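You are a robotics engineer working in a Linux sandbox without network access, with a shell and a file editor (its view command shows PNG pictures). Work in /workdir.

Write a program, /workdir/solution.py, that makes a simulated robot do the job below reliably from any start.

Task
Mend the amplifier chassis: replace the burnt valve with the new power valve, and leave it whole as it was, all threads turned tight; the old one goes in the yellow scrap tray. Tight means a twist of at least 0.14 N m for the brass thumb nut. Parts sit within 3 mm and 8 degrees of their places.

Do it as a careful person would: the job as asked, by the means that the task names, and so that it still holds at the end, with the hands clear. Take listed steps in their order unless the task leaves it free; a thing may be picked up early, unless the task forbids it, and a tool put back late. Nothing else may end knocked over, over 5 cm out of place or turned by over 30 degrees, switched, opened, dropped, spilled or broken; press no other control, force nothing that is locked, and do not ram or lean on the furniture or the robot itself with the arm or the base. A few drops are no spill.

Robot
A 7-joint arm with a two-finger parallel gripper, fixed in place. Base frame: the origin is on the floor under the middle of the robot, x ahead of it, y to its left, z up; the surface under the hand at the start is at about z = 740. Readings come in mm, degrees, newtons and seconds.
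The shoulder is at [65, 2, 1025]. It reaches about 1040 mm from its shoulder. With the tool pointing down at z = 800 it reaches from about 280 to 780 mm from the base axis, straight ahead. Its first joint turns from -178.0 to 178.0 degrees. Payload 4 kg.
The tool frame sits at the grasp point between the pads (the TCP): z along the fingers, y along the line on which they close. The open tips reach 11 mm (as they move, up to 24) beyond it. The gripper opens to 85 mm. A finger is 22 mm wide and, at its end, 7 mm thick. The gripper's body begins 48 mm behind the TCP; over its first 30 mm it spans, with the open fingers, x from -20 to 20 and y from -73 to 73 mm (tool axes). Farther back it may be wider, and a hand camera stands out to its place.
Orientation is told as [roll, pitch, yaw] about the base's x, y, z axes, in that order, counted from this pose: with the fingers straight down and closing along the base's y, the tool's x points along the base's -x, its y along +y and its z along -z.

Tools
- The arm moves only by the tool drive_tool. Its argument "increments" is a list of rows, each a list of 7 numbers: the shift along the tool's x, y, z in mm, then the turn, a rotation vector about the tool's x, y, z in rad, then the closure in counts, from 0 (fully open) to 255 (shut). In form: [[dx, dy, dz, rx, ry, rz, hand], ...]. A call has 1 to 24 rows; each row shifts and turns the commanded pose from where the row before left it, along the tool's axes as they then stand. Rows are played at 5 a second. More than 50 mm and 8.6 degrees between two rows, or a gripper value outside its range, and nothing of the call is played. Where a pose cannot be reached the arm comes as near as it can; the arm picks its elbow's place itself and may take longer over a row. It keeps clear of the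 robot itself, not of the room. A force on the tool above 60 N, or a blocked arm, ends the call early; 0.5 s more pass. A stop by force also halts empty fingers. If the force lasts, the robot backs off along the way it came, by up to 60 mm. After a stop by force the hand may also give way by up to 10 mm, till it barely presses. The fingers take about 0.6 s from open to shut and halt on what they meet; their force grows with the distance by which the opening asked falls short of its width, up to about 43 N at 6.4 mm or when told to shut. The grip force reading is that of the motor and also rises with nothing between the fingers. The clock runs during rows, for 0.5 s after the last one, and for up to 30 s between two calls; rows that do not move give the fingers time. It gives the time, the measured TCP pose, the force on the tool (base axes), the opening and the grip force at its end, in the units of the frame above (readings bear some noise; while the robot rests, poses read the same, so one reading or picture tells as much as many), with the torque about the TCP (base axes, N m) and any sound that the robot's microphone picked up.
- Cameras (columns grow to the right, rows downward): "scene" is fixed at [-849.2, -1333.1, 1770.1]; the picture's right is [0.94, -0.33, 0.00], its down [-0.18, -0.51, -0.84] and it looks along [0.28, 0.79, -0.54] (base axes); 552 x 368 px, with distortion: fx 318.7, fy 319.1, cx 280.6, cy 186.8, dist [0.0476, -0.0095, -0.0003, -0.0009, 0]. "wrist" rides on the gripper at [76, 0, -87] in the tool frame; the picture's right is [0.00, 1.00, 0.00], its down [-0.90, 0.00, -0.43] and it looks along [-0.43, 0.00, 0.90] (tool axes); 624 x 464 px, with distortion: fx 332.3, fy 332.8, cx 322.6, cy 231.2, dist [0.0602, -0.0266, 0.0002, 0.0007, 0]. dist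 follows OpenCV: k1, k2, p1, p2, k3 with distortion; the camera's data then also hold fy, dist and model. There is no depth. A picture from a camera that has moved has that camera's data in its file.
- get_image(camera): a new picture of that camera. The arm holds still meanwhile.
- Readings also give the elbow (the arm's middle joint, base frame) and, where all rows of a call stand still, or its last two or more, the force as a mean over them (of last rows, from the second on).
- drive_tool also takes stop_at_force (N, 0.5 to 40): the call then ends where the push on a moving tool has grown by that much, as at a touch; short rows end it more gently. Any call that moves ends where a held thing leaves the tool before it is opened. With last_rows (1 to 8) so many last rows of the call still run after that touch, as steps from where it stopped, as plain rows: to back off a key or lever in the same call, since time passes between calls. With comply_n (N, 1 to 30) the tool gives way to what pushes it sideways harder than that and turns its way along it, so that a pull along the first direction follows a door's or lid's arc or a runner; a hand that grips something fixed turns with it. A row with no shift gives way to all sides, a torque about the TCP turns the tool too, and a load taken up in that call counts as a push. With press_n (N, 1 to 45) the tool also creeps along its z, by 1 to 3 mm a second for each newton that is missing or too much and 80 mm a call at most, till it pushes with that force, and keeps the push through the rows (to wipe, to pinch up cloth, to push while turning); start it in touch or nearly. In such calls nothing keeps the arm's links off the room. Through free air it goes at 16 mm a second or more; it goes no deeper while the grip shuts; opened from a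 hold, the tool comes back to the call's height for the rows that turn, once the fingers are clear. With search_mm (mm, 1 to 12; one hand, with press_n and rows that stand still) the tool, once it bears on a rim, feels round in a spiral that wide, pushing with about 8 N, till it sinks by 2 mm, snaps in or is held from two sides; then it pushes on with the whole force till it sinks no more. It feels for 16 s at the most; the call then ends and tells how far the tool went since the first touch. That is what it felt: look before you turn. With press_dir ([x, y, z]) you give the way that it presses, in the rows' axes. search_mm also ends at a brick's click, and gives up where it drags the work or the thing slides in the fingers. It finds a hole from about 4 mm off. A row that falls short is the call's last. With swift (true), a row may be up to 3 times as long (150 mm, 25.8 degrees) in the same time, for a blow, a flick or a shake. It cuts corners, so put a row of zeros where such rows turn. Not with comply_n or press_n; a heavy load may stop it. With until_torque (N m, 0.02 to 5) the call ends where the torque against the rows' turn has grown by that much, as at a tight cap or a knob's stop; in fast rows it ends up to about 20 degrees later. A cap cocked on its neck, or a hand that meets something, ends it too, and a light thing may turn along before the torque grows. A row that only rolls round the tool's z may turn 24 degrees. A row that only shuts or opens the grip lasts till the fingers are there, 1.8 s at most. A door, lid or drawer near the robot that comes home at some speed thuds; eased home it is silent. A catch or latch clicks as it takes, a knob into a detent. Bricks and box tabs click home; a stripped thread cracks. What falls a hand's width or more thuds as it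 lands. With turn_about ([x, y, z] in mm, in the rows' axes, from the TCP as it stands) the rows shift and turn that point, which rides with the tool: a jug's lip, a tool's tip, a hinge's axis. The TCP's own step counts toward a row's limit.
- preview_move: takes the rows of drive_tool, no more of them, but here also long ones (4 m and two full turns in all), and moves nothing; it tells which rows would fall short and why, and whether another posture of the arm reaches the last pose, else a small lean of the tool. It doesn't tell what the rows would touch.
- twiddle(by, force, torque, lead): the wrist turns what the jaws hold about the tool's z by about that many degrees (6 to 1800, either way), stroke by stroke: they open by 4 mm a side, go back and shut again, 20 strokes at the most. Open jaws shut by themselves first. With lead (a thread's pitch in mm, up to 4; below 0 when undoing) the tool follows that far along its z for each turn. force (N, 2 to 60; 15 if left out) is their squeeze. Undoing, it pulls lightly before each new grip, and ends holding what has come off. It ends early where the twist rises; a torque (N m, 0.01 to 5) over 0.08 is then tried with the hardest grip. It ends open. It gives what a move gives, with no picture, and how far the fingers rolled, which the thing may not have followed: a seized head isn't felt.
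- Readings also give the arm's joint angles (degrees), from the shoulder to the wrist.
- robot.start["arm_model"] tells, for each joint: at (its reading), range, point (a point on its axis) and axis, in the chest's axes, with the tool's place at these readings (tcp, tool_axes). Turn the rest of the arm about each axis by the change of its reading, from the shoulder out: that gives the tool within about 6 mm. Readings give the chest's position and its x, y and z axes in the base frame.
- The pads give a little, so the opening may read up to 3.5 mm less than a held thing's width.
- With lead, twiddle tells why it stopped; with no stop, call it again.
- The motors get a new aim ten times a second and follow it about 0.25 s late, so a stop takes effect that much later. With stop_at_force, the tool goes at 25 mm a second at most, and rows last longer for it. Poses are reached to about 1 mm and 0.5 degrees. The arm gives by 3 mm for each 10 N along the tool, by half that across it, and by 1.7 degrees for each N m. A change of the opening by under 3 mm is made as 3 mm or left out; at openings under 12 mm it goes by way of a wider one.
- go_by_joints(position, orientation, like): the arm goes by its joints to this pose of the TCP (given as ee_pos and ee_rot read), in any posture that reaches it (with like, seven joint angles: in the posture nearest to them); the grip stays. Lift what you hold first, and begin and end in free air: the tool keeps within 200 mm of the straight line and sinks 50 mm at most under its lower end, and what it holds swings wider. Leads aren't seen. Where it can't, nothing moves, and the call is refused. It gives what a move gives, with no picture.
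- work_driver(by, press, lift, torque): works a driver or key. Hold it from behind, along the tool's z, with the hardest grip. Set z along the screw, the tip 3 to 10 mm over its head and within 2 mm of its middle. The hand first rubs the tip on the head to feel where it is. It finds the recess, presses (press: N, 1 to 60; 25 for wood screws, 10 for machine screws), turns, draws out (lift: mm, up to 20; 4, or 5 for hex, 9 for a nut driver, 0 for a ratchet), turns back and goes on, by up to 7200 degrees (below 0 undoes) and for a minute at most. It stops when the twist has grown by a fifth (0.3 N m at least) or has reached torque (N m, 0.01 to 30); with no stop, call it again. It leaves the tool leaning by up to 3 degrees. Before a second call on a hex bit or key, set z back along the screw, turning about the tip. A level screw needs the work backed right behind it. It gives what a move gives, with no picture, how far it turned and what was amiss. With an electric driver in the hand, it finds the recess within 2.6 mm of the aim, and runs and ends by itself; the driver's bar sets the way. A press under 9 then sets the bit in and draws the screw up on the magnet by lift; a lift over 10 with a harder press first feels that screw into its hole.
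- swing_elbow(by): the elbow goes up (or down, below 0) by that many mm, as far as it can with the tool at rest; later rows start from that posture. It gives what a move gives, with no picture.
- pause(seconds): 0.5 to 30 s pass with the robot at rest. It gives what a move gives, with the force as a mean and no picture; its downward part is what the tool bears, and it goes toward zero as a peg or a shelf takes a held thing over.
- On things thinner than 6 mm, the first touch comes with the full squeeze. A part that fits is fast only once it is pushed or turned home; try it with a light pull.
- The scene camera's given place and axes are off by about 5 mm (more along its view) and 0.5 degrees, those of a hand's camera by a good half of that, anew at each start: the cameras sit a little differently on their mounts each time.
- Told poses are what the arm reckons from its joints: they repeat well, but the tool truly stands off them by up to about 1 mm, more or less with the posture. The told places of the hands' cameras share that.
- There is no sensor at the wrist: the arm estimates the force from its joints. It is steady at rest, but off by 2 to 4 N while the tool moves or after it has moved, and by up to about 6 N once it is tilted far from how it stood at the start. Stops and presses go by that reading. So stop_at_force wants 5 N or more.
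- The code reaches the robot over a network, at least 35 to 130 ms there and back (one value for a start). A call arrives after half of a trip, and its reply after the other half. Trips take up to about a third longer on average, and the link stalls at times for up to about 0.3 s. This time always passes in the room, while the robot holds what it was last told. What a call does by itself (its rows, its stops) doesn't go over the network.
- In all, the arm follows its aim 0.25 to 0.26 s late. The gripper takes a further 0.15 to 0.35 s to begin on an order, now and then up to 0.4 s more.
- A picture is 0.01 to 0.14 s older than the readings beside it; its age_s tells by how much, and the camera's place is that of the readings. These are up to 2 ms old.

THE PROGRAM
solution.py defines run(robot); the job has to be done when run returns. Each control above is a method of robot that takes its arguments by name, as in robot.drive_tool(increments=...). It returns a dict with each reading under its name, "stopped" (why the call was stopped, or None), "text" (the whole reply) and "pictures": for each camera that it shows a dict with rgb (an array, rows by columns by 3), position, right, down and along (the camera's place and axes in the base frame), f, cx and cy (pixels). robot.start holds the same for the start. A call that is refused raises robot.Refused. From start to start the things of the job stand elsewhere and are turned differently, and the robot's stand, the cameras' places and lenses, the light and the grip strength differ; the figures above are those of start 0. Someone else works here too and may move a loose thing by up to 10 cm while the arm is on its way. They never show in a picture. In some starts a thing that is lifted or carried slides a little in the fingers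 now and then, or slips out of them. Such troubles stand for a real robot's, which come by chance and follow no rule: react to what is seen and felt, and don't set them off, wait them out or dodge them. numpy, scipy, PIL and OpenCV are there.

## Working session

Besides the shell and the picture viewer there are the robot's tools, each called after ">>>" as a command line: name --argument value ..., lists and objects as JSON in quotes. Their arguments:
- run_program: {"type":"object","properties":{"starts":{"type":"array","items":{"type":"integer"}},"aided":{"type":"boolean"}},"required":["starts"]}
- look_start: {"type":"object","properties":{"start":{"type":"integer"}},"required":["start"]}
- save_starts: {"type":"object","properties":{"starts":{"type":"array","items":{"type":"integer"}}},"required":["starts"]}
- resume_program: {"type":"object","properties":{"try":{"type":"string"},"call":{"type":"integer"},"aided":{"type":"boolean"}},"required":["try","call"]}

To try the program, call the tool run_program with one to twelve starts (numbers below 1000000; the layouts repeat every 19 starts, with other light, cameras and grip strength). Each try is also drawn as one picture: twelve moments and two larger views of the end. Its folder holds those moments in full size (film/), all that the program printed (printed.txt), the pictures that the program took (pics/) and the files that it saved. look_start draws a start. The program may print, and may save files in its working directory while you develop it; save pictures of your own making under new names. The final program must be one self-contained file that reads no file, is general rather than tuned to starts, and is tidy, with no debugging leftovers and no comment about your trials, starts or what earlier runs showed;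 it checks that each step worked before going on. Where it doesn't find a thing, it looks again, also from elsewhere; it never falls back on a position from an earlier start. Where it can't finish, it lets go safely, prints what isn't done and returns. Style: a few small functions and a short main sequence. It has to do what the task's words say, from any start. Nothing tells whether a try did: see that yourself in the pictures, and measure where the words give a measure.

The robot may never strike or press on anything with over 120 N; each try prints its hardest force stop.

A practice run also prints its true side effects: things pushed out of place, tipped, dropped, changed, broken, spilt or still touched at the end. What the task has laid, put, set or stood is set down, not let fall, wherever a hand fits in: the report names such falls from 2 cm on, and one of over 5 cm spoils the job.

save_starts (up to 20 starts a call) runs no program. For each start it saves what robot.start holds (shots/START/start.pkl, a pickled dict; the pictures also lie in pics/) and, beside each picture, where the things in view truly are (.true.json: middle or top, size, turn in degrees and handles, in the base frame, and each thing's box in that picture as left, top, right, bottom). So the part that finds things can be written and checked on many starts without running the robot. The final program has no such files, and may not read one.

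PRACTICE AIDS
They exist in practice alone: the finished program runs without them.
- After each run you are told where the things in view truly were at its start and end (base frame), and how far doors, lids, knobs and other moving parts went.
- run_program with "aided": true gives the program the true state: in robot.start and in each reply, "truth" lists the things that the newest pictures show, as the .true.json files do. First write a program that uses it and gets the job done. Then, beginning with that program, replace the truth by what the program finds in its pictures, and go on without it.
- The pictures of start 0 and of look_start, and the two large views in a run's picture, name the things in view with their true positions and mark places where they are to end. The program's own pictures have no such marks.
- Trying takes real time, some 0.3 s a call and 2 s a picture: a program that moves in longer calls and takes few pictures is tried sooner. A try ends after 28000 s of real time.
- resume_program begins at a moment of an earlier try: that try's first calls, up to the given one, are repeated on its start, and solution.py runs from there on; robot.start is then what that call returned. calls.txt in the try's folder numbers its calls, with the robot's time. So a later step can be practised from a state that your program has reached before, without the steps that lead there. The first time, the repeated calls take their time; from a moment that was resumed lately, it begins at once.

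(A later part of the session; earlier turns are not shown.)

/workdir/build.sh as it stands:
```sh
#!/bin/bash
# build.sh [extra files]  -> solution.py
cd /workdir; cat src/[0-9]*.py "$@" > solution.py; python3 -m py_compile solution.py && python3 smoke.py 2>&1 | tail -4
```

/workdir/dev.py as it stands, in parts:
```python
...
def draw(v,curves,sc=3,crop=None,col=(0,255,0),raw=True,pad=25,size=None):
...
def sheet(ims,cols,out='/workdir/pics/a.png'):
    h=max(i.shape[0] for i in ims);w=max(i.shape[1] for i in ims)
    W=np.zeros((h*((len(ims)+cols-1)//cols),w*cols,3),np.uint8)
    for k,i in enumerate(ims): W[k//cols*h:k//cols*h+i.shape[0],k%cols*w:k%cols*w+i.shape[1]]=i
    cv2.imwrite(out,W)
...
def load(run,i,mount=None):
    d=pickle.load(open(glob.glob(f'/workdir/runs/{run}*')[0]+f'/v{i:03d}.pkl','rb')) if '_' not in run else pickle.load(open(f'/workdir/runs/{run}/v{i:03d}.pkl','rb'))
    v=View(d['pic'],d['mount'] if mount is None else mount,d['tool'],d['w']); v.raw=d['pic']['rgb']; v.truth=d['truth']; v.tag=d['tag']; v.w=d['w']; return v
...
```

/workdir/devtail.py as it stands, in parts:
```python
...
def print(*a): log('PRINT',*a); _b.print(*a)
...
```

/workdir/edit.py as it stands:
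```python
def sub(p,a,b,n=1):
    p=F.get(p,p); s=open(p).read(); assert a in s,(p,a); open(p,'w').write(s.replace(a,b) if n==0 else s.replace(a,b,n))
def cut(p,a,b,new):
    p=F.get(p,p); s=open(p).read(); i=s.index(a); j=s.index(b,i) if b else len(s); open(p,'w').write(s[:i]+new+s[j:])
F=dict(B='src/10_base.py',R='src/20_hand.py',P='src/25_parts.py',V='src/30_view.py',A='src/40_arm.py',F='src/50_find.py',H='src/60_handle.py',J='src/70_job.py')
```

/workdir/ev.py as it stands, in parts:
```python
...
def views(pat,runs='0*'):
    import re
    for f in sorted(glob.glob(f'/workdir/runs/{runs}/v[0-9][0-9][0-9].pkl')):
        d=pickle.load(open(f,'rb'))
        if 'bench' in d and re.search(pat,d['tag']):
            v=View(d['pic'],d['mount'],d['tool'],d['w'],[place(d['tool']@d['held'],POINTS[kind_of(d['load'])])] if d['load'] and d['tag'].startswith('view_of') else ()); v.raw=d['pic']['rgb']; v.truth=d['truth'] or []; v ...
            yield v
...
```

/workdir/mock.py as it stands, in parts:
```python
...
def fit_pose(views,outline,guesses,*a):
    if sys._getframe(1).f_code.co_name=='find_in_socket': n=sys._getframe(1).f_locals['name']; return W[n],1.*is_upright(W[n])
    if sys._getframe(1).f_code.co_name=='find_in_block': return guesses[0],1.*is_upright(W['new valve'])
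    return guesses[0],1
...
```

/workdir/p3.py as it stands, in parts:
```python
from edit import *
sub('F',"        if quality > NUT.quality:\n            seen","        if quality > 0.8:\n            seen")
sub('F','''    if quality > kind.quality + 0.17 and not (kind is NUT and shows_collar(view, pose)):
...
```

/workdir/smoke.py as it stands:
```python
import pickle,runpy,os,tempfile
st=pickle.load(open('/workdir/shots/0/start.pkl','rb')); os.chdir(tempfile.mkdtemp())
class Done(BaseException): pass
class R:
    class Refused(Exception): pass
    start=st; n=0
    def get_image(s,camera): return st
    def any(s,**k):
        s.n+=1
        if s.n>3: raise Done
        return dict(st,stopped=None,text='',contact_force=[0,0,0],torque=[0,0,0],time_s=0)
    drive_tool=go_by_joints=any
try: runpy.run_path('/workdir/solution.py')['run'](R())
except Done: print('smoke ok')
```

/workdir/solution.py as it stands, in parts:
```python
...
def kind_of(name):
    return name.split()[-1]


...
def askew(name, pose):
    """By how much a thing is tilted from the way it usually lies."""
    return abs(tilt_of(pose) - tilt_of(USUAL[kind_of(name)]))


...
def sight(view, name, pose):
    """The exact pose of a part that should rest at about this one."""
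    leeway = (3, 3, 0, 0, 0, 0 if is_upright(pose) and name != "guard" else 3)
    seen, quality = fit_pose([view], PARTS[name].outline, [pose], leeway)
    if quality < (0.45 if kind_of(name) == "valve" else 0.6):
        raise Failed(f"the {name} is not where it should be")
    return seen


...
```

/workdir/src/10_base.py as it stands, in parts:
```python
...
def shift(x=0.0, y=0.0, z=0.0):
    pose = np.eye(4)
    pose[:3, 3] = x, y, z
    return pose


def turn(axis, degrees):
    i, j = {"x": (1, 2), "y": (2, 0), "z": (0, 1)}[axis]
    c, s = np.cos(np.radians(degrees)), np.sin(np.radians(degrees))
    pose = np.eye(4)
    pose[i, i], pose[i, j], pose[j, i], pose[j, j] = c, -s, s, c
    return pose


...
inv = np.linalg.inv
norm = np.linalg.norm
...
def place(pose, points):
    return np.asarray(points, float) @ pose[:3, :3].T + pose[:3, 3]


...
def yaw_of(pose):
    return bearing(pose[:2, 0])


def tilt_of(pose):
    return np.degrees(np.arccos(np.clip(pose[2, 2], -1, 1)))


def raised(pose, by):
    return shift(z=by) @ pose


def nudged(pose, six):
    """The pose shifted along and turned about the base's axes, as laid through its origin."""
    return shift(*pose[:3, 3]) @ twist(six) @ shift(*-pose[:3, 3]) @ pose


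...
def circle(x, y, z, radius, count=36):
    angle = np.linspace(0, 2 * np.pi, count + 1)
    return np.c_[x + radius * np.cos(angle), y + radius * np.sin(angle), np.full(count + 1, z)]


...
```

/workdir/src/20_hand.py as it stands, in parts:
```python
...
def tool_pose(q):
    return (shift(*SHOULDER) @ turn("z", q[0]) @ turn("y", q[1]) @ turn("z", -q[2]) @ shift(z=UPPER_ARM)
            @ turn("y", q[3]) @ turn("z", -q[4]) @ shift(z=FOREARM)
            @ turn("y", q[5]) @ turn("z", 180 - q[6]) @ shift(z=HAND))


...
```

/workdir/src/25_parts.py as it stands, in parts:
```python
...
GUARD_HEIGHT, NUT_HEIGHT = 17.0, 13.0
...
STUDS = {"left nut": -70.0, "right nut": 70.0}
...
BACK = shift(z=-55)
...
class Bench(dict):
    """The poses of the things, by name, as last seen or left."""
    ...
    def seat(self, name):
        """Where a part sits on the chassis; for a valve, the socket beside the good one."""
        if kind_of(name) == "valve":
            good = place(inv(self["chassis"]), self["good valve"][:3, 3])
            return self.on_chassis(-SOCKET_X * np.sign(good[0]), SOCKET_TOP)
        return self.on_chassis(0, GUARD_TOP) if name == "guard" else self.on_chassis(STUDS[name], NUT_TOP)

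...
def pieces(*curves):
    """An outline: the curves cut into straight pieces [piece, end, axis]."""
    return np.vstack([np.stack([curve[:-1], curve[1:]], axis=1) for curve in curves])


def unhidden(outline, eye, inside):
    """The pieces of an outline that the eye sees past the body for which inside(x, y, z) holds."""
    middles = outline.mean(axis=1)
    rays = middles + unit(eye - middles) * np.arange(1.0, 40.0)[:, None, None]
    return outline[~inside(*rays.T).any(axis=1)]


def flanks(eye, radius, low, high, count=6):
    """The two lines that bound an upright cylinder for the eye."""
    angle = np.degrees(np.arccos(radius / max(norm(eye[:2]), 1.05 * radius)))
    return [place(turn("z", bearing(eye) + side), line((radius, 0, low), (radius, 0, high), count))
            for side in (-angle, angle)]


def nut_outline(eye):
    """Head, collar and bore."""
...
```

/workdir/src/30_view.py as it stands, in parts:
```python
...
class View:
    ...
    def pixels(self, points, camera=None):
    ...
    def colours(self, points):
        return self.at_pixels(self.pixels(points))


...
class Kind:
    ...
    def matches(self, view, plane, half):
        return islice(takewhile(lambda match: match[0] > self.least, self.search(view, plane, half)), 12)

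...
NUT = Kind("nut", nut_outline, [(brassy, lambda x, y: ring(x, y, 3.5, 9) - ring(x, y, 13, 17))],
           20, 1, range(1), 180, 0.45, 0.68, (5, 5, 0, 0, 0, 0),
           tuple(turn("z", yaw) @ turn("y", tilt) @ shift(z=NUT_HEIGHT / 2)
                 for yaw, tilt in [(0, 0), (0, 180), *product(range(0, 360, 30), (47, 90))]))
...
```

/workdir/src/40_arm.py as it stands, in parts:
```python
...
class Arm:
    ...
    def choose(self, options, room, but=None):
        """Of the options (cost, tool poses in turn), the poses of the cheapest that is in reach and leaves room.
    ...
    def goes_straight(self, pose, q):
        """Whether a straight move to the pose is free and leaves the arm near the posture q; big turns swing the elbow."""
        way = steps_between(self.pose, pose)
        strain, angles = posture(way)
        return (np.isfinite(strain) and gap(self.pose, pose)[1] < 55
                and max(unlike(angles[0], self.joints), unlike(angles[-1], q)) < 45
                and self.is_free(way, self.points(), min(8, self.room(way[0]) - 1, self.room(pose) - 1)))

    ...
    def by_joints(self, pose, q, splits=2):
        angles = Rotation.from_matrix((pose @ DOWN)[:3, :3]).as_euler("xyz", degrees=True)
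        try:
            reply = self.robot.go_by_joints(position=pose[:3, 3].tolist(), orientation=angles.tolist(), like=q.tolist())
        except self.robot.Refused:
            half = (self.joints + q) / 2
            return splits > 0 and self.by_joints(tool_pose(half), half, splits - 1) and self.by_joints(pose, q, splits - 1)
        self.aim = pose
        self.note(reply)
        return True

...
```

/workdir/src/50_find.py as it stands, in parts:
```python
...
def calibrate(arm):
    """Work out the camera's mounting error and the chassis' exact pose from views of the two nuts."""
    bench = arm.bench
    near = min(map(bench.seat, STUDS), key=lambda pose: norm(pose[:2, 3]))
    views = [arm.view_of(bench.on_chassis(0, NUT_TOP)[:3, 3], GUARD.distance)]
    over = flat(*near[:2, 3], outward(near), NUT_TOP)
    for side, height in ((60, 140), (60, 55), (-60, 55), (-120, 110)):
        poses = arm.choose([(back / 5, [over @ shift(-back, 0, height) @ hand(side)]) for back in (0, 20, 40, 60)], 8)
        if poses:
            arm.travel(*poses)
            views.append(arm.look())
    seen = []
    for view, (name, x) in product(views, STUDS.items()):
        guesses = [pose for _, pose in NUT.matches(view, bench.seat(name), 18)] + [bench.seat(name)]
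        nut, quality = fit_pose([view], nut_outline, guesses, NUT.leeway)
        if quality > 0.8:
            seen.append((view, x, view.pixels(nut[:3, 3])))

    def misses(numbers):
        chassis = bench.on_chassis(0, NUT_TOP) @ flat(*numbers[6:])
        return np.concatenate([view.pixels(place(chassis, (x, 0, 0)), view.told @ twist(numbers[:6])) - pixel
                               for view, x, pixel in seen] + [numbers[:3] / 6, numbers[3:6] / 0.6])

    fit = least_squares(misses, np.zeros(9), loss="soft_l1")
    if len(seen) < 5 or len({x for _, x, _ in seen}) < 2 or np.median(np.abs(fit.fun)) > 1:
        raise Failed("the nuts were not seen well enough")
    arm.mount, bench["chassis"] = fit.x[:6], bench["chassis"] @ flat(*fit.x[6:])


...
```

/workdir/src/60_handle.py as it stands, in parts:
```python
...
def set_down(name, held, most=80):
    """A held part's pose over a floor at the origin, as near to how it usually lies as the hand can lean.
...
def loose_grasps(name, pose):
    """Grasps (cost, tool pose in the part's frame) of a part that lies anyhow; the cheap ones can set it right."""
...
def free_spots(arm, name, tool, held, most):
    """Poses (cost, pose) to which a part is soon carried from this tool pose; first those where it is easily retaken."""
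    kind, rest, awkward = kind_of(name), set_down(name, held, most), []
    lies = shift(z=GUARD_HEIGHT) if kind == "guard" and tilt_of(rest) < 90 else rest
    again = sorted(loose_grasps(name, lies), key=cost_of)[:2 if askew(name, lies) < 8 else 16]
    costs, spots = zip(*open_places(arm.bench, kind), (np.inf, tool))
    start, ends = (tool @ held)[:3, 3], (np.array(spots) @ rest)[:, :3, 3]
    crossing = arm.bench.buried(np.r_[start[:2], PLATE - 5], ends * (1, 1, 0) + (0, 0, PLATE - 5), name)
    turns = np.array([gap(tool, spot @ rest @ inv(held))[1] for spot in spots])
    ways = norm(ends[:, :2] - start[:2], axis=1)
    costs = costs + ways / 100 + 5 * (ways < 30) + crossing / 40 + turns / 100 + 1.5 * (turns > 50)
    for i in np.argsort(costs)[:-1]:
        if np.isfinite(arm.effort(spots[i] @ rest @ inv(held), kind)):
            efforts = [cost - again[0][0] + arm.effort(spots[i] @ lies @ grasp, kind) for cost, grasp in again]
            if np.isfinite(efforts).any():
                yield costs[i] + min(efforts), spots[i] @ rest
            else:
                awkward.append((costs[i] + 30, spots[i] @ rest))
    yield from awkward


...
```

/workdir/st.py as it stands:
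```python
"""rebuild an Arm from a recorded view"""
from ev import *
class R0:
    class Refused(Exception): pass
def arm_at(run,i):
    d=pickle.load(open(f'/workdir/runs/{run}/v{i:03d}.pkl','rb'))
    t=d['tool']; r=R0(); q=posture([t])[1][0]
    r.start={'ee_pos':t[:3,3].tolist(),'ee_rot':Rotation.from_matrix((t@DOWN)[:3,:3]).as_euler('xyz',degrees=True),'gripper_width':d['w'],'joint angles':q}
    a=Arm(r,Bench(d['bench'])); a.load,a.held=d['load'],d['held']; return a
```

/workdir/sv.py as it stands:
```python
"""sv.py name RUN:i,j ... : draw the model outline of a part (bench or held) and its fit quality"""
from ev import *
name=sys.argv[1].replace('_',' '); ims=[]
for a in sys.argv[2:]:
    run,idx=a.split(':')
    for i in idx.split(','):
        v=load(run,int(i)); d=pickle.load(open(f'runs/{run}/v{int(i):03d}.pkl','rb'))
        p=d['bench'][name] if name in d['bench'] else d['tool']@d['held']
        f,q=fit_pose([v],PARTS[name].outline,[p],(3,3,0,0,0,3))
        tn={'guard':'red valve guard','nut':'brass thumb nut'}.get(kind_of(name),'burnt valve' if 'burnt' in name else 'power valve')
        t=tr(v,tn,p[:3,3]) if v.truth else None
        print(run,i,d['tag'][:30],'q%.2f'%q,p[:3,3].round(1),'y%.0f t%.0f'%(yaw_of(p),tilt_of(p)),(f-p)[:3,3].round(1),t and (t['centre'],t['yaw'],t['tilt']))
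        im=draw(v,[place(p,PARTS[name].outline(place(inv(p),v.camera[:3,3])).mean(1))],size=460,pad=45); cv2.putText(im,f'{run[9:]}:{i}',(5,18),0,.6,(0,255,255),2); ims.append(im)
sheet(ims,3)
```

```bash
cd /workdir; for s in 177 178 183 184 186; do echo == $s; grep "PRINT\|LOCATED" runs/026_start$s/log.txt | cut -c1-150 | head -24; done; grep "look\|PRINT" runs/026_start186/log.txt | head -26
```

```text
== 177
LOCATED new valve chassis [276. 164. -39.] board [241. 106.  16.] tilt 92
LOCATED new valve chassis [235. 118. -39.] board [205.  57.  16.] tilt 0
LOCATED left nut chassis [-199.   27.  -42.] board [-220.  -72.   13.] tilt 0
LOCATED right nut chassis [169.  98. -42.] board [141.  31.  13.] tilt 0
PRINT DROP guard from [ 34. 169. 152.]
PRINT Trouble: the guard slipped out of the fingers.
LOCATED guard chassis [ 32. 162. -38.] board [-1. 83. 17.] tilt 0
LOCATED guard chassis [ -6. 173. -38.] board [-40.  91.  17.] tilt 0
PRINT DROP burnt valve from [ 25.   1. 141.]
PRINT Trouble: the burnt valve slipped out of the fingers.
LOCATED new valve chassis [235. 118. -39.] board [205.  57.  16.] tilt 0
PRINT Trouble: no place for the new valve is in reach.
LOCATED new valve chassis [235. 117. -39.] board [205.  56.  16.] tilt 0
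PRINT Trouble: no place for the new valve is in reach.
LOCATED new valve chassis [234. 118. -39.] board [204.  56.  16.] tilt 0
PRINT Trouble: no place for the new valve is in reach.
LOCATED new valve chassis [234. 116. -39.] board [204.  55.  16.] tilt 0
PRINT Trouble: no place for the new valve is in reach.
LOCATED new valve chassis [234. 117. -39.] board [203.  56.  16.] tilt 0
PRINT Trouble: no place for the new valve is in reach.
LOCATED new valve chassis [234. 119. -39.] board [204.  58.  16.] tilt 0
PRINT Trouble: no place for the new valve is in reach.
PRINT Not done: plug in the new valve; put the guard back; tighten the left nut; tighten the right nut; see the burnt valve lie in the tray.
== 178
LOCATED new valve chassis [283. -32. -39.] board [203.  59.  16.] tilt 0
LOCATED left nut chassis [-179.   18.  -42.] board [-243.  -70.   13.] tilt 0
LOCATED right nut chassis [145. -94. -42.] board [ 99. -50.  13.] tilt 0
PRINT DROP guard from [  68. -127.   -1.]
PRINT Trouble: the guard slipped out of the fingers.
LOCATED guard chassis [  65. -125.  -38.] board [  38. -110.   17.] tilt 0
LOCATED burnt valve chassis [ 270. -165.  -35.] board [242. -68.  20.] tilt 92
LOCATED new valve chassis [282. -32. -39.] board [202.  60.  16.] tilt 0
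PRINT DROP new valve from [282. -32. 142.]
PRINT Trouble: the new valve slipped out of the fingers.
LOCATED new valve chassis [276. -46. -23.] board [202.  45.  32.] tilt 92
LOCATED new valve chassis [283. -33. -39.] board [203.  59.  16.] tilt 0
LOCATED new valve chassis [282. -34. -39.] board [203.  57.  16.] tilt 0
LOCATED new valve chassis [27.  0.  5.] board [-46.  -8.  60.] tilt 0
LOCATED guard chassis [  66. -126.  -38.] board [  38. -110.   17.] tilt 0
PRINT Trouble: the guard is not where it should be.
LOCATED guard chassis [  40. -111.  -38.] board [   8. -106.   17.] tilt 0
LOCATED left nut chassis [-177.   18.  -42.] board [-241.  -70.   13.] tilt 0
LOCATED right nut chassis [145. -94. -42.] board [ 99. -50.  13.] tilt 0
LOCATED burnt valve chassis [ 270. -165.  -35.] board [242. -68.  20.] tilt 92
PRINT The amplifier is mended.
== 183
LOCATED new valve chassis [259. 172. -39.] board [203. 130.  16.] tilt 92
LOCATED new valve chassis [268. 103. -38.] board [203.  60.  16.] tilt 0
LOCATED left nut chassis [-175.  -86.  -42.] board [-260.  -70.   13.] tilt 0
LOCATED right nut chassis [182. -39. -42.] board [100. -69.  13.] tilt 0
PRINT DROP guard from [124.  54. 152.]
PRINT Trouble: the guard slipped out of the fingers.
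LOCATED guard chassis [209. 110. -46.] board [146.  75.   9.] tilt 157
PRINT DROP guard from [301.  92. 133.]
PRINT Trouble: the guard slipped out of the fingers.
PRINT Trouble: the guard was not found.
PRINT Trouble: the guard was not found.
PRINT Trouble: the guard was not found.
PRINT Trouble: the guard was not found.
PRINT Not done: take off the guard; tell which valve is burnt; take out the burnt valve; have both nuts at hand; plug in the new valve; put the guard 
== 184
LOCATED new valve chassis [376. 186. -39.] board [259.  75.  16.] tilt 92
LOCATED new valve chassis [186.  31. -39.] board [ 45. -46.  16.] tilt 92
PRINT DROP new valve from [185.  28.  81.]
LOCATED new valve chassis [188.  28. -39.] board [ 47. -48.  16.] tilt 92
LOCATED new valve chassis [327. 160. -39.] board [206.  58.  16.] tilt 0
LOCATED new valve chassis [327. 159. -39.] board [207.  57.  16.] tilt 0
LOCATED left nut chassis [-162.  128.  -42.] board [-281.  110.   13.] tilt 0
LOCATED right nut chassis [251. -23. -42.] board [ 100. -110.   13.] tilt 0
LOCATED guard chassis [214.  72. -38.] board [ 80. -10.  17.] tilt 0
LOCATED burnt valve chassis [391.  36. -35.] board [248. -76.  20.] tilt 92
LOCATED new valve chassis [328. 159. -39.] board [207.  56.  16.] tilt 0
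LOCATED new valve chassis [28. -0.  5.] board [-116.  -49.   60.] tilt 0
LOCATED guard chassis [215.  71. -38.] board [ 81. -10.  17.] tilt 0
PRINT DROP guard from [ 55.  36. 148.]
PRINT Trouble: the guard slipped out of the fingers.
LOCATED guard chassis [110.  24.  25.] board [-31. -39.  80.] tilt 91
PRINT Trouble: the guard is not where it should be.
LOCATED guard chassis [119.  -0. 109.] board [-26. -64. 164.] tilt 90
PRINT Trouble: the guard is not where it should be.
PRINT Trouble: the guard was not found.
LOCATED guard chassis [108.  25.  24.] board [-32. -38.  79.] tilt 90
PRINT Trouble: the guard is not where it should be.
LOCATED guard chassis [120.   0.  45.] board [-25. -64. 100.] tilt 92
PRINT Trouble: the guard is not where it should be.
== 186
PRINT Trouble: the nuts were not seen well enough.
PRINT Trouble: the nuts were not seen well enough.
LOCATED new valve chassis [ 365. -164.  -39.] board [266. 122.  16.] tilt 92
PRINT DROP new valve from [ 365. -162.   50.]
LOCATED new valve chassis [ 372. -153.  -39.] board [263. 134.  16.] tilt 92
LOCATED new valve chassis [ 276. -165.  -38.] board [205.  58.  16.] tilt 0
LOCATED left nut chassis [ -14. -108.  -42.] board [ -40. -109.   13.] tilt 0
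LOCATED right nut chassis [186. -54. -42.] board [62. 71. 13.] tilt 0
PRINT DROP guard from [ 126. -138.   -1.]
PRINT Trouble: the guard slipped out of the fingers.
LOCATED guard chassis [ 127. -137.  -38.] board [ 80. -29.  17.] tilt 0
LOCATED burnt valve chassis [ 186. -248.  -35.] board [200. -65.  20.] tilt 92
LOCATED new valve chassis [ 277. -165.  -38.] board [205.  58.  16.] tilt 0
LOCATED new valve chassis [28. -1.  5.] board [-87.  -4.  60.] tilt 2
LOCATED guard chassis [ 127. -137.  -38.] board [ 80. -29.  17.] tilt 0
PRINT Trouble: the guard is not where it should be.
LOCATED guard chassis [ 112. -163.  -38.] board [ 88. -58.  17.] tilt 0
LOCATED left nut chassis [ -14. -108.  -42.] board [ -39. -109.   13.] tilt 0
LOCATED right nut chassis [185. -54. -42.] board [61. 71. 13.] tilt 0
LOCATED burnt valve chassis [ 186. -248.  -35.] board [201. -64.  20.] tilt 92
PRINT The amplifier is mended.
  [look 0] find_board<survey
  [look 1] view_of<find_board<survey
  [look 2] view_of<lookouts<find<survey
  [look 3] view_of<calibrate<survey
  [look 4] calibrate<survey
  [look 5] calibrate<survey
  [look 6] calibrate<survey
  [look 7] calibrate<survey
PRINT Trouble: the nuts were not seen well enough.
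  [look 8] find_board<survey
  [look 9] view_of<find_board<survey
  [look 10] view_of<lookouts<find<survey
  [look 11] view_of<calibrate<survey
  [look 12] calibrate<survey
  [look 13] calibrate<survey
  [look 14] calibrate<survey
  [look 15] calibrate<survey
PRINT Trouble: the nuts were not seen well enough.
  [look 16] find_board<survey
  [look 17] view_of<find_board<survey
  [look 18] view_of<lookouts<find<survey
  [look 19] view_of<calibrate<survey
  [look 20] calibrate<survey
  [look 21] calibrate<survey
  [look 22] calibrate<survey
  [look 23] calibrate<survey
```

```bash
cd /workdir && cat ev.py | head -60; cat > t75.py <<'E'
from ev import *
run=sys.argv[1]; ims=[]
for i in map(int,sys.argv[2].split(',')):
    v=load(run,i); d=pickle.load(open(f'runs/{run}/v{i:03d}.pkl','rb')); b=Bench(d['bench']); P=[]
    for name in STUDS:
        guesses = [pose for _, pose in NUT.matches(v, b.seat(name), 18)] + [b.seat(name)]
        nut,q=fit_pose([v],nut_outline,guesses,NUT.leeway); print(i,d['tag'][:20],name,len(guesses),'%.2f'%q,(nut-b.seat(name))[:3,3].round(1))
        P.append(place(nut,nut_outline(place(inv(nut),v.camera[:3,3])).mean(1)))
    ims.append(draw(v,P,size=500,pad=30))
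sheet(ims,3)
E
python3 t75.py 026_start186 3,4,5,6,7
```

```text
import sys,time
from dev import *
def views(pat,runs='0*'):
    import re
    for f in sorted(glob.glob(f'/workdir/runs/{runs}/v[0-9][0-9][0-9].pkl')):
        d=pickle.load(open(f,'rb'))
        if 'bench' in d and re.search(pat,d['tag']):
            v=View(d['pic'],d['mount'],d['tool'],d['w'],[place(d['tool']@d['held'],POINTS[kind_of(d['load'])])] if d['load'] and d['tag'].startswith('view_of') else ()); v.raw=d['pic']['rgb']; v.truth=d['truth'] or []; v.d=d; v.id=f.split('/')[-2]+':'+f[-7:-4]
            yield v
def tr(v,name,near=None):
    t=[t for t in v.truth if t['name']==name]
    if near is not None: t.sort(key=lambda t:norm(np.array(t.get('centre') or t.get('top'))[:2]-near[:2]))
    return t[0] if t else None
def true_chassis(v):
    t=tr(v,'amplifier chassis')
    return None if t is None else flat(*t['centre'][:2],t['yaw'],PLATE)@shift(0,-22.3)
3 view_of<calibrate<su left nut 2 0.88 [ 1.7 -0.7  0. ]
3 view_of<calibrate<su right nut 2 0.96 [-0.3  1.3  0. ]
4 calibrate<survey left nut 2 0.89 [ 0.1 -2.5  0. ]
4 calibrate<survey right nut 2 0.79 [-2.1 -0.3  0. ]
5 calibrate<survey left nut 2 0.63 [-0.  -3.6  0. ]
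5 calibrate<survey right nut 2 0.68 [-4.  -0.4  0. ]
6 calibrate<survey left nut 2 0.68 [-2.4  0.1  0. ]
6 calibrate<survey right nut 2 0.62 [-6.3  3.6  0. ]
7 calibrate<survey left nut 2 0.92 [-0.3  0.5  0. ]
7 calibrate<survey right nut 1 0.00 [0. 0. 0.]
```

View /workdir/pics/a.png

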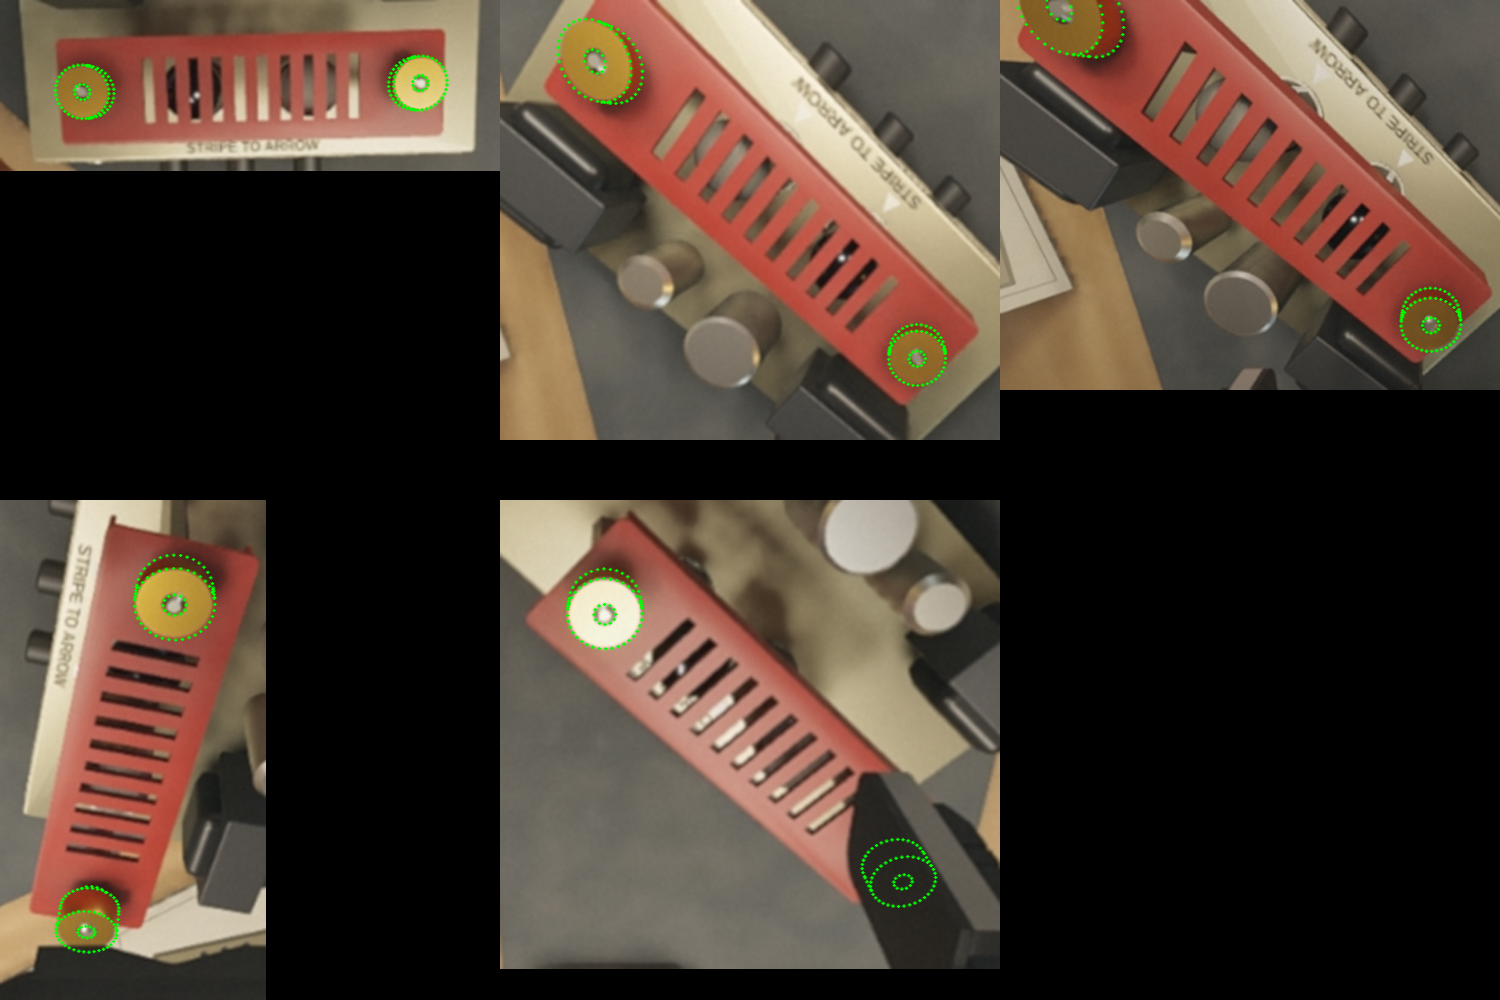

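```bash
cd /workdir && cat > t76.py <<'E'
from ev import *
import collections
Q=collections.defaultdict(list)
def nut2(eye):
    outline = pieces(circle(0, 0, 0, 10.8,40), circle(0, 0, -9, 10.8,20), circle(0, 0, -NUT_HEIGHT, 6.5, 16),
                     circle(0, 0, 0, 3.2, 12), circle(0, 0, -NUT_HEIGHT, 3.2, 12),
                     *flanks(eye, 10.8, -8.5, -0.5, 2), *flanks(eye, 6.5, -12.5, -9.5, 1))
    return unhidden(outline, eye, lambda x, y, z: (np.hypot(x, y) < np.where(z > -8.9, 10.6, 6.3))
                    & (np.abs(z + NUT_HEIGHT / 2) < 6.4))
for v in views('^(calibrate|reach_for<(unscrew|take<set_on)|check_load<set_on)',sys.argv[1]):
    b=Bench(v.d['bench']); tag=v.d['tag']
    if tag.startswith('calib'):
        for name in STUDS:
            s=b.seat(name); px=v.pixels(s[:3,3])
            if not (20<px[0]<600 and 20<px[1]<440) or np.isnan(v.colours(s[None,None,:3,3])).any(): continue
            g=[p for _,p in NUT.matches(v,s,18)]+[s]
            for k,o in (('a',nut_outline),('b',nut2)):
                Q['cal'+k].append((fit_pose([v],o,g,NUT.leeway)[1],v.id))
    else:
        tool=v.d['tool']
        if v.d['load']: p=tool@v.d['held']; key='load'; lee=(.5,.5,4,0,0,0); G=[raised(p,-s) for s in range(0,25,6)]
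        else: p=min((b[n] for n in STUDS if n in b),key=lambda p:norm(p[:2,3]-tool[:2,3])); key='stud' if 'unscrew' in tag else 'mat'; lee=(3,3,0,0,0,0); G=[p]
        for k,o in (('a',nut_outline),('b',nut2)):
            Q[key+k].append((fit_pose([v],o,G,lee)[1],v.id))
            if key!='load': Q[key+'-wrong'+k].append((-fit_pose([v],o,[nudged(p,[22,22,0,0,0,0])],lee)[1],v.id))
for k in sorted(Q):
    a=sorted(Q[k]); print(k,len(a),np.percentile([x[0] for x in a],[0,1,5,25,50]).round(2),[(round(float(q),2),i[9:]) for q,i in a[:6]])
E
(OMP_NUM_THREADS=1 python3 t76.py '02[56]*' > o1.txt 2>&1 & OMP_NUM_THREADS=1 python3 t76.py '02[0-3]*' > o2.txt 2>&1; wait); cat o1.txt o2.txt
```

```text
cala 159 [0.3  0.5  0.67 0.88 0.95] [(0.3, '165:006'), (0.41, '166:006'), (0.57, '172:006'), (0.58, '186:013'), (0.6, '186:021'), (0.62, '186:006')]
calb 159 [0.27 0.48 0.65 0.89 0.94] [(0.27, '165:006'), (0.33, '166:006'), (0.58, '172:006'), (0.6, '186:005'), (0.6, '186:021'), (0.62, '186:013')]
loada 32 [0.77 0.79 0.85 0.95 0.98] [(0.77, '166:075'), (0.85, '164:065'), (0.86, '186:072'), (0.88, '185:057'), (0.93, '167:050'), (0.95, '175:063')]
loadb 32 [0.79 0.8  0.83 0.94 1.  ] [(0.79, '166:075'), (0.82, '167:050'), (0.84, '164:065'), (0.85, '186:072'), (0.87, '185:057'), (0.89, '175:063')]
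mat-wronga 74 [-0.35 -0.33 -0.13 -0.06 -0.04] [(-0.35, '173:052'), (-0.33, '173:053'), (-0.22, '173:047'), (-0.14, '173:048'), (-0.12, '167:052'), (-0.12, '173:057')]
mat-wrongb 74 [-0.35 -0.3  -0.13 -0.06 -0.03] [(-0.35, '173:052'), (-0.28, '173:053'), (-0.2, '173:047'), (-0.14, '173:048'), (-0.12, '168:073'), (-0.12, '173:056')]
mata 74 [0.   0.6  0.86 0.91 0.93] [(0.0, '173:048'), (0.82, '173:057'), (0.85, '164:050'), (0.85, '178:062'), (0.86, '169:050'), (0.86, '173:047')]
matb 74 [0.03 0.67 0.92 0.94 0.95] [(0.03, '173:048'), (0.91, '173:053'), (0.92, '164:049'), (0.92, '164:058'), (0.92, '173:047'), (0.92, '178:062')]
stud-wronga 96 [-0.59 -0.57 -0.53 -0.45 -0.36] [(-0.59, '184:034'), (-0.57, '180:020'), (-0.55, '165:031'), (-0.54, '165:032'), (-0.53, '178:010'), (-0.53, '182:023')]
stud-wrongb 96 [-0.55 -0.54 -0.5  -0.44 -0.35] [(-0.55, '174:024'), (-0.54, '165:031'), (-0.53, '180:020'), (-0.52, '180:019'), (-0.5, '173:013'), (-0.5, '184:034')]
studa 96 [0.85 0.85 0.88 0.92 0.93] [(0.85, '166:035'), (0.85, '167:018'), (0.85, '184:034'), (0.85, '183:018'), (0.86, '187:040'), (0.88, '167:017')]
studb 96 [0.88 0.88 0.92 0.94 0.95] [(0.88, '183:018'), (0.88, '184:034'), (0.91, '166:035'), (0.91, '186:039'), (0.92, '186:037'), (0.92, '164:017')]
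cala 224 [0.54 0.71 0.81 0.92 0.96] [(0.54, '121:006'), (0.7, '146:005'), (0.71, '138:005'), (0.73, '156:005'), (0.74, '134:005'), (0.76, '158:007')]
calb 224 [0.59 0.7  0.8  0.92 0.96] [(0.59, '121:006'), (0.68, '156:005'), (0.7, '156:006'), (0.71, '146:005'), (0.74, '154:005'), (0.74, '136:006')]
loada 21 [0.87 0.88 0.9  0.98 1.  ] [(0.87, '156:047'), (0.9, '152:044'), (0.91, '156:043'), (0.92, '160:061'), (0.97, '160:065'), (0.98, '152:040')]
loadb 21 [0.89 0.9  0.92 1.   1.  ] [(0.89, '156:047'), (0.93, '156:043'), (0.95, '160:065'), (0.95, '152:044'), (0.97, '163:054'), (1.0, '152:040')]
mat-wronga 44 [-0.3  -0.29 -0.26 -0.08 -0.04] [(-0.3, '152:038'), (-0.27, '154:039'), (-0.26, '154:038'), (-0.26, '159:039'), (-0.23, '152:039'), (-0.14, '159:038')]
mat-wrongb 44 [-0.33 -0.33 -0.26 -0.07 -0.04] [(-0.33, '152:039'), (-0.32, '152:038'), (-0.26, '159:039'), (-0.24, '154:039'), (-0.23, '154:038'), (-0.15, '159:038')]
mata 44 [0.   0.35 0.88 0.91 0.93] [(0.0, '153:050'), (0.82, '152:039'), (0.88, '154:043'), (0.88, '152:038'), (0.88, '154:039'), (0.88, '155:050')]
matb 44 [0.   0.4  0.92 0.94 0.96] [(0.0, '153:050'), (0.92, '154:043'), (0.92, '152:038'), (0.92, '157:051'), (0.92, '159:039'), (0.94, '157:056')]
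stud-wronga 50 [-0.58 -0.56 -0.54 -0.47 -0.4 ] [(-0.58, '162:049'), (-0.55, '163:027'), (-0.55, '161:026'), (-0.54, '155:025'), (-0.53, '159:010'), (-0.53, '161:027')]
stud-wrongb 50 [-0.64 -0.63 -0.59 -0.46 -0.38] [(-0.64, '163:027'), (-0.61, '155:025'), (-0.6, '155:024'), (-0.59, '163:026'), (-0.55, '162:049'), (-0.55, '154:012')]
studa 50 [0.73 0.76 0.88 0.92 0.95] [(0.73, '156:016'), (0.78, '156:015'), (0.88, '159:013'), (0.88, '162:052'), (0.89, '154:010'), (0.89, '158:016')]
studb 50 [0.65 0.68 0.9  0.95 0.97] [(0.65, '156:016'), (0.71, '156:015'), (0.89, '159:013'), (0.91, '158:019'), (0.92, '158:016'), (0.92, '158:017')]
```

```bash
cd /workdir && sed -i 's/        if quality > 0.8:\n            seen/XX/' src/50_find.py && python3 - <<'E'
from edit import *
sub('F','''        if quality > 0.8:
            seen''','''        if quality > 0.65:
            seen''')
E
grep -n "look\|PRINT\|LOCATED" runs/026_start183/log.txt | sed -n '30,60p' | cut -c1-120; grep -n "look\|PRINT\|LOCATED" runs/026_start184/log.txt | grep -A22 "DROP guard" | cut -c1-120
```

```text
125:PRINT DROP guard from [124.  54. 152.]
127:PRINT Trouble: the guard slipped out of the fingers.
129:  [look 25] view_of<lookouts<find<find_chassis
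132:  [look 26] view_of<lookouts<find_lying<locate
134:  [look 27] view_of<find_lying<locate<locate
136:  [look 28] view_of<examine<find_lying<locate
137:LOCATED guard chassis [209. 110. -46.] board [146.  75.   9.] tilt 157
142:  [look 29] reach_for<take<lay_out<remove_guard
145:  [look 30] reach_for<take<lay_out<remove_guard
150:PRINT DROP guard from [301.  92. 133.]
152:PRINT Trouble: the guard slipped out of the fingers.
154:  [look 31] view_of<lookouts<find<find_chassis
157:  [look 32] view_of<lookouts<find_lying<locate
159:  [look 33] view_of<find_lying<locate<locate
163:  [look 34] view_of<examine<find_lying<locate
165:  [look 35] view_of<find_lying<locate<locate
167:  [look 36] view_of<examine<find_lying<locate
169:  [look 37] view_of<examine<find_lying<locate
172:  [look 38] view_of<lookouts<find_lying<locate
174:  [look 39] view_of<find_lying<locate<locate
176:  [look 40] view_of<examine<find_lying<locate
180:  [look 41] view_of<find_lying<locate<locate
184:  [look 42] view_of<examine<find_lying<locate
187:  [look 43] view_of<find_lying<locate<locate
189:  [look 44] view_of<examine<find_lying<locate
192:  [look 45] view_of<lookouts<find_lying<locate
195:  [look 46] view_of<find_lying<locate<locate
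199:  [look 47] view_of<examine<find_lying<locate
202:  [look 48] view_of<find_lying<locate<locate
204:  [look 49] view_of<examine<find_lying<locate
206:  [look 50] view_of<find_lying<locate<locate
298:PRINT DROP guard from [ 55.  36. 148.]
300:PRINT Trouble: the guard slipped out of the fingers.
302:  [look 57] view_of<lookouts<find<find_chassis
305:  [look 58] view_of<lookouts<find_lying<locate
307:  [look 59] view_of<examine<find_lying<locate
308:LOCATED guard chassis [110.  24.  25.] board [-31. -39.  80.] tilt 91
311:  [look 60] reach_for<take<lay_out<fit_guard
312:PRINT Trouble: the guard is not where it should be.
314:  [look 61] view_of<lookouts<find<find_chassis
316:  [look 62] view_of<lookouts<find<find_chassis
318:  [look 63] view_of<find<find_chassis
321:  [look 64] view_of<lookouts<find_lying<locate
323:  [look 65] view_of<examine<find_lying<locate
324:LOCATED guard chassis [119.  -0. 109.] board [-26. -64. 164.] tilt 90
327:  [look 66] reach_for<take<lay_out<fit_guard
328:PRINT Trouble: the guard is not where it should be.
330:  [look 67] view_of<lookouts<find<find_chassis
333:  [look 68] view_of<lookouts<find_lying<locate
336:  [look 69] view_of<find_lying<locate<locate
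340:  [look 70] view_of<examine<find_lying<locate
342:  [look 71] view_of<examine<find_lying<locate
344:  [look 72] view_of<examine<find_lying<locate
349:  [look 73] view_of<lookouts<find_lying<locate
```

```bash
cd /workdir && python3 sv.py guard 026_start183:29,34 026_start184:58,59,60,66
```

```text
026_start183 29 reach_for<take<lay_out<remove_ q0.96 [503.  351.6 759.3] y4 t157 [0.1 0.5 0. ] ([503.0, 355.0, 767.0], -177.0, 156)
026_start183 34 view_of<examine<find_lying<loc q0.27 [599.4 317.7 767. ] y38 t0 [ 2.8 -4.4  0. ] ([614.0, 327.0, 773.0], -143.0, 163)
026_start184 58 view_of<lookouts<find_lying<lo q0.20 [ 347.9 -521.1  910.1] y-173 t0 [ 3.2 -0.9  0. ] ([293.0, -529.0, 831.0], -168.0, 112)
026_start184 59 view_of<examine<find_lying<loc q0.22 [ 291.9 -539.1  822. ] y12 t0 [0.3 1.8 0. ] ([293.0, -529.0, 831.0], -168.0, 112)
026_start184 60 reach_for<take<lay_out<fit_gua q0.56 [ 296.9 -545.1  829.5] y-168 t91 [2.2 0.7 0. ] ([293.0, -529.0, 831.0], -168.0, 112)
026_start184 66 reach_for<take<lay_out<fit_gua q0.35 [ 275.2 -531.7  914.2] y-168 t90 [4.8 1.  0. ] ([293.0, -529.0, 831.0], -168.0, 112)
```

View /workdir/pics/a.png

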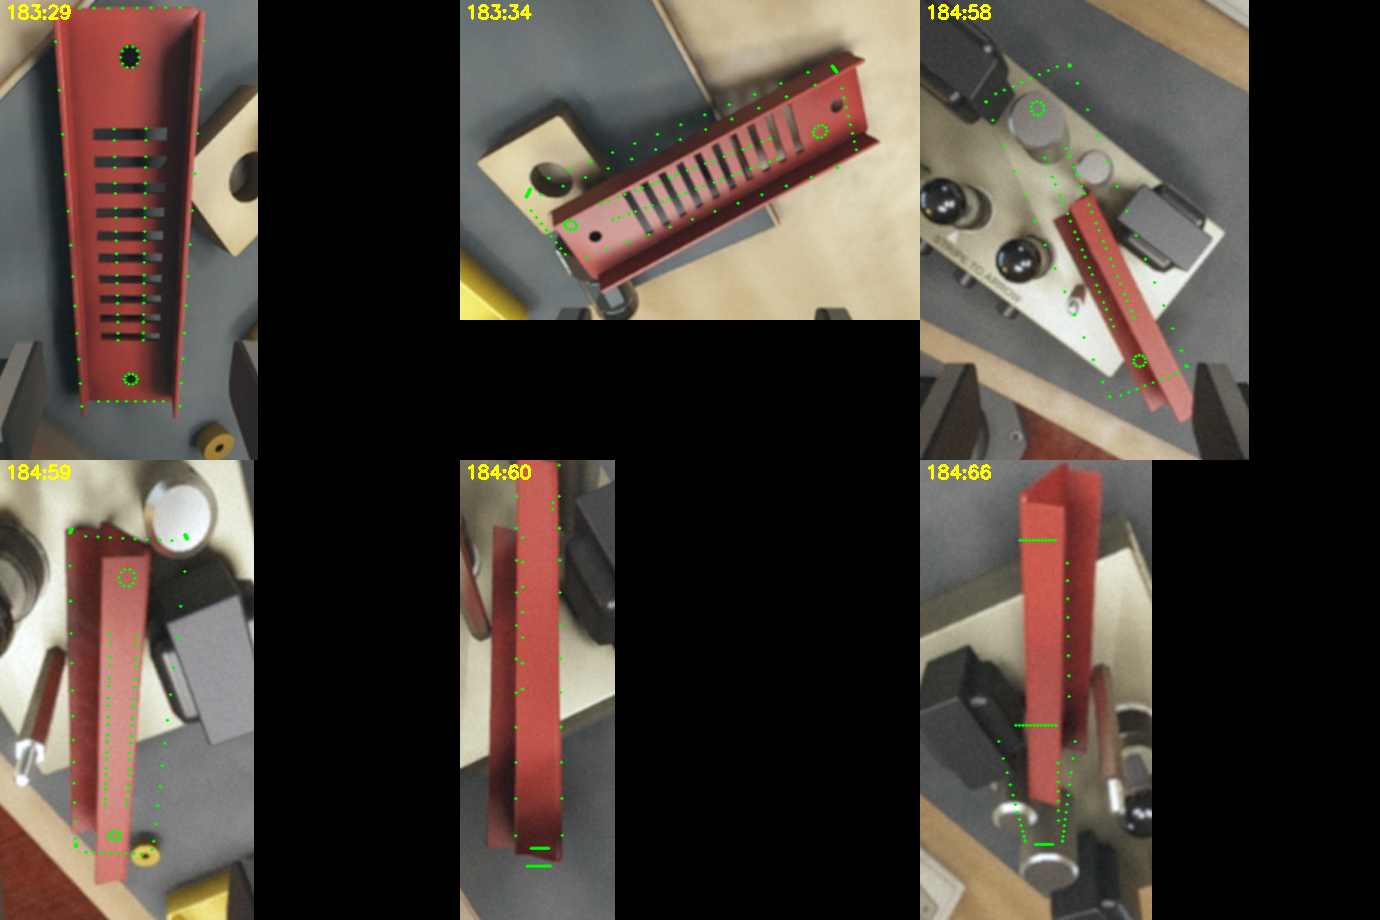

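```bash
cd /workdir && cat > t77.py <<'E'
from st import *
run='026_start184'
v,w=load(run,58),load(run,59); a=arm_at(run,60); b=a.bench; p=b['guard']
for far in (17,):
    G=[p@shift(z=-8.5)@turn('x',r)@shift(z=8.5) for r in (0,-20,20)]
    f,q=fit_pose([v,w],guard_outline,G,(far,far,far,8,8,8),partial(b.bears,'guard')); print(q,place(f,(0,0,-8.5)),tilt_of(f),yaw_of(f))
b['guard']=f
print(fit_pose([load(run,60)],guard_outline,[f],(3,3,0,0,0,3))[1])
a.state['gripper_width']=59
g=list(loose_grasps('guard',f)); print(len(g))
P=a.choose([(c,[f@x@BACK,f@x]) for c,x in g],1.5,'guard'); print(P and (inv(f)@P[1]).round(2))
if P:
    r=set_down('guard',inv(P[1])@f); print(tilt_of(r))
E
python3 t77.py
```

```text
0.7866666666666666 [ 295.16 -536.73  829.48] 91.15290092605962 -168.3768227403345
0.5370370370370371
101
[[ -0.84   0.    -0.54  44.1 ]
 [ -0.54   0.     0.84 -12.55]
 [  0.     1.     0.    -8.5 ]
 [  0.     0.     0.     1.  ]]
22.30769237538462
```

```bash
cd /workdir && python3 - <<'E'
from edit import *
sub('F','''    if quality < (0.45 if kind_of(name) == "valve" else 0.6):
''','''    if quality < (0.45 if kind_of(name) == "valve" or askew(name, pose) > 8 else 0.6):
''')
E
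./build.sh; awk 'length>120{print FILENAME": "FNR": "length}' src/*.py; python3 -m pyflakes solution.py 2>&1 | head; python3 - <<'E'
import re,ast
s=open('/workdir/solution.py').read(); t=ast.parse(s)
names=[n.name for n in ast.walk(t) if isinstance(n,(ast.FunctionDef,ast.ClassDef))]+[x.id for n in t.body if isinstance(n,ast.Assign) for tg in n.targets for x in ast.walk(tg) if isinstance(x,ast.Name)]+[a.asname or a.name for n in t.body if isinstance(n,(ast.Import,ast.ImportFrom)) for a in n.names]
print([n for n in names if len(re.findall(r'\b'+n+r'\b',s))<2]); print(len(s.split('\n')))
L=sorted((n.end_lineno-n.lineno+1,n.name) for n in ast.walk(t) if isinstance(n,ast.FunctionDef)); print(len(L),L[-15:])
E
```

```text
Trouble: the arm fell short of its pose.
smoke ok
src/40_arm.py: 198: 123
src/40_arm.py: 246: 123
src/60_handle.py: 196: 121
python3.13: No module named pyflakes
['run']
1791
193 [(16, 'pinches'), (16, 'reach_for'), (16, 'stand_in_block'), (17, 'tighten'), (17, 'travel'), (18, 'joint_angles'), (18, 'plug_in'), (18, 'search'), (19, 'fit_spare'), (19, 'free_spots'), (20, 'set_down'), (21, 'choose'), (21, 'examine'), (22, 'run'), (27, 'calibrate')]
```

```bash
cd /workdir && python3 - <<'E'
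from edit import *
sub('A','''        """Whether a straight move to the pose is free and leaves the arm near the posture q; big turns swing the elbow."""''','''        """Whether a straight move to the pose is free and leaves the arm near the posture q, as no big turn does."""''')
sub('A','''            return splits > 0 and self.by_joints(tool_pose(half), half, splits - 1) and self.by_joints(pose, q, splits - 1)
''','''            return splits > 0 and all(self.by_joints(*leg, splits - 1) for leg in ((tool_pose(half), half), (pose, q)))
''')
sub('H','''to which a part is soon carried from this tool pose; first those where it is easily retaken."""''','''to which a part is soon carried from this tool pose, first those where it can be retaken."""''')
E
awk 'length>120{print FILENAME": "FNR": "length}' src/*.py; ./build.sh devtail.py
```

```text
Trouble: the arm fell short of its pose.
smoke ok
```

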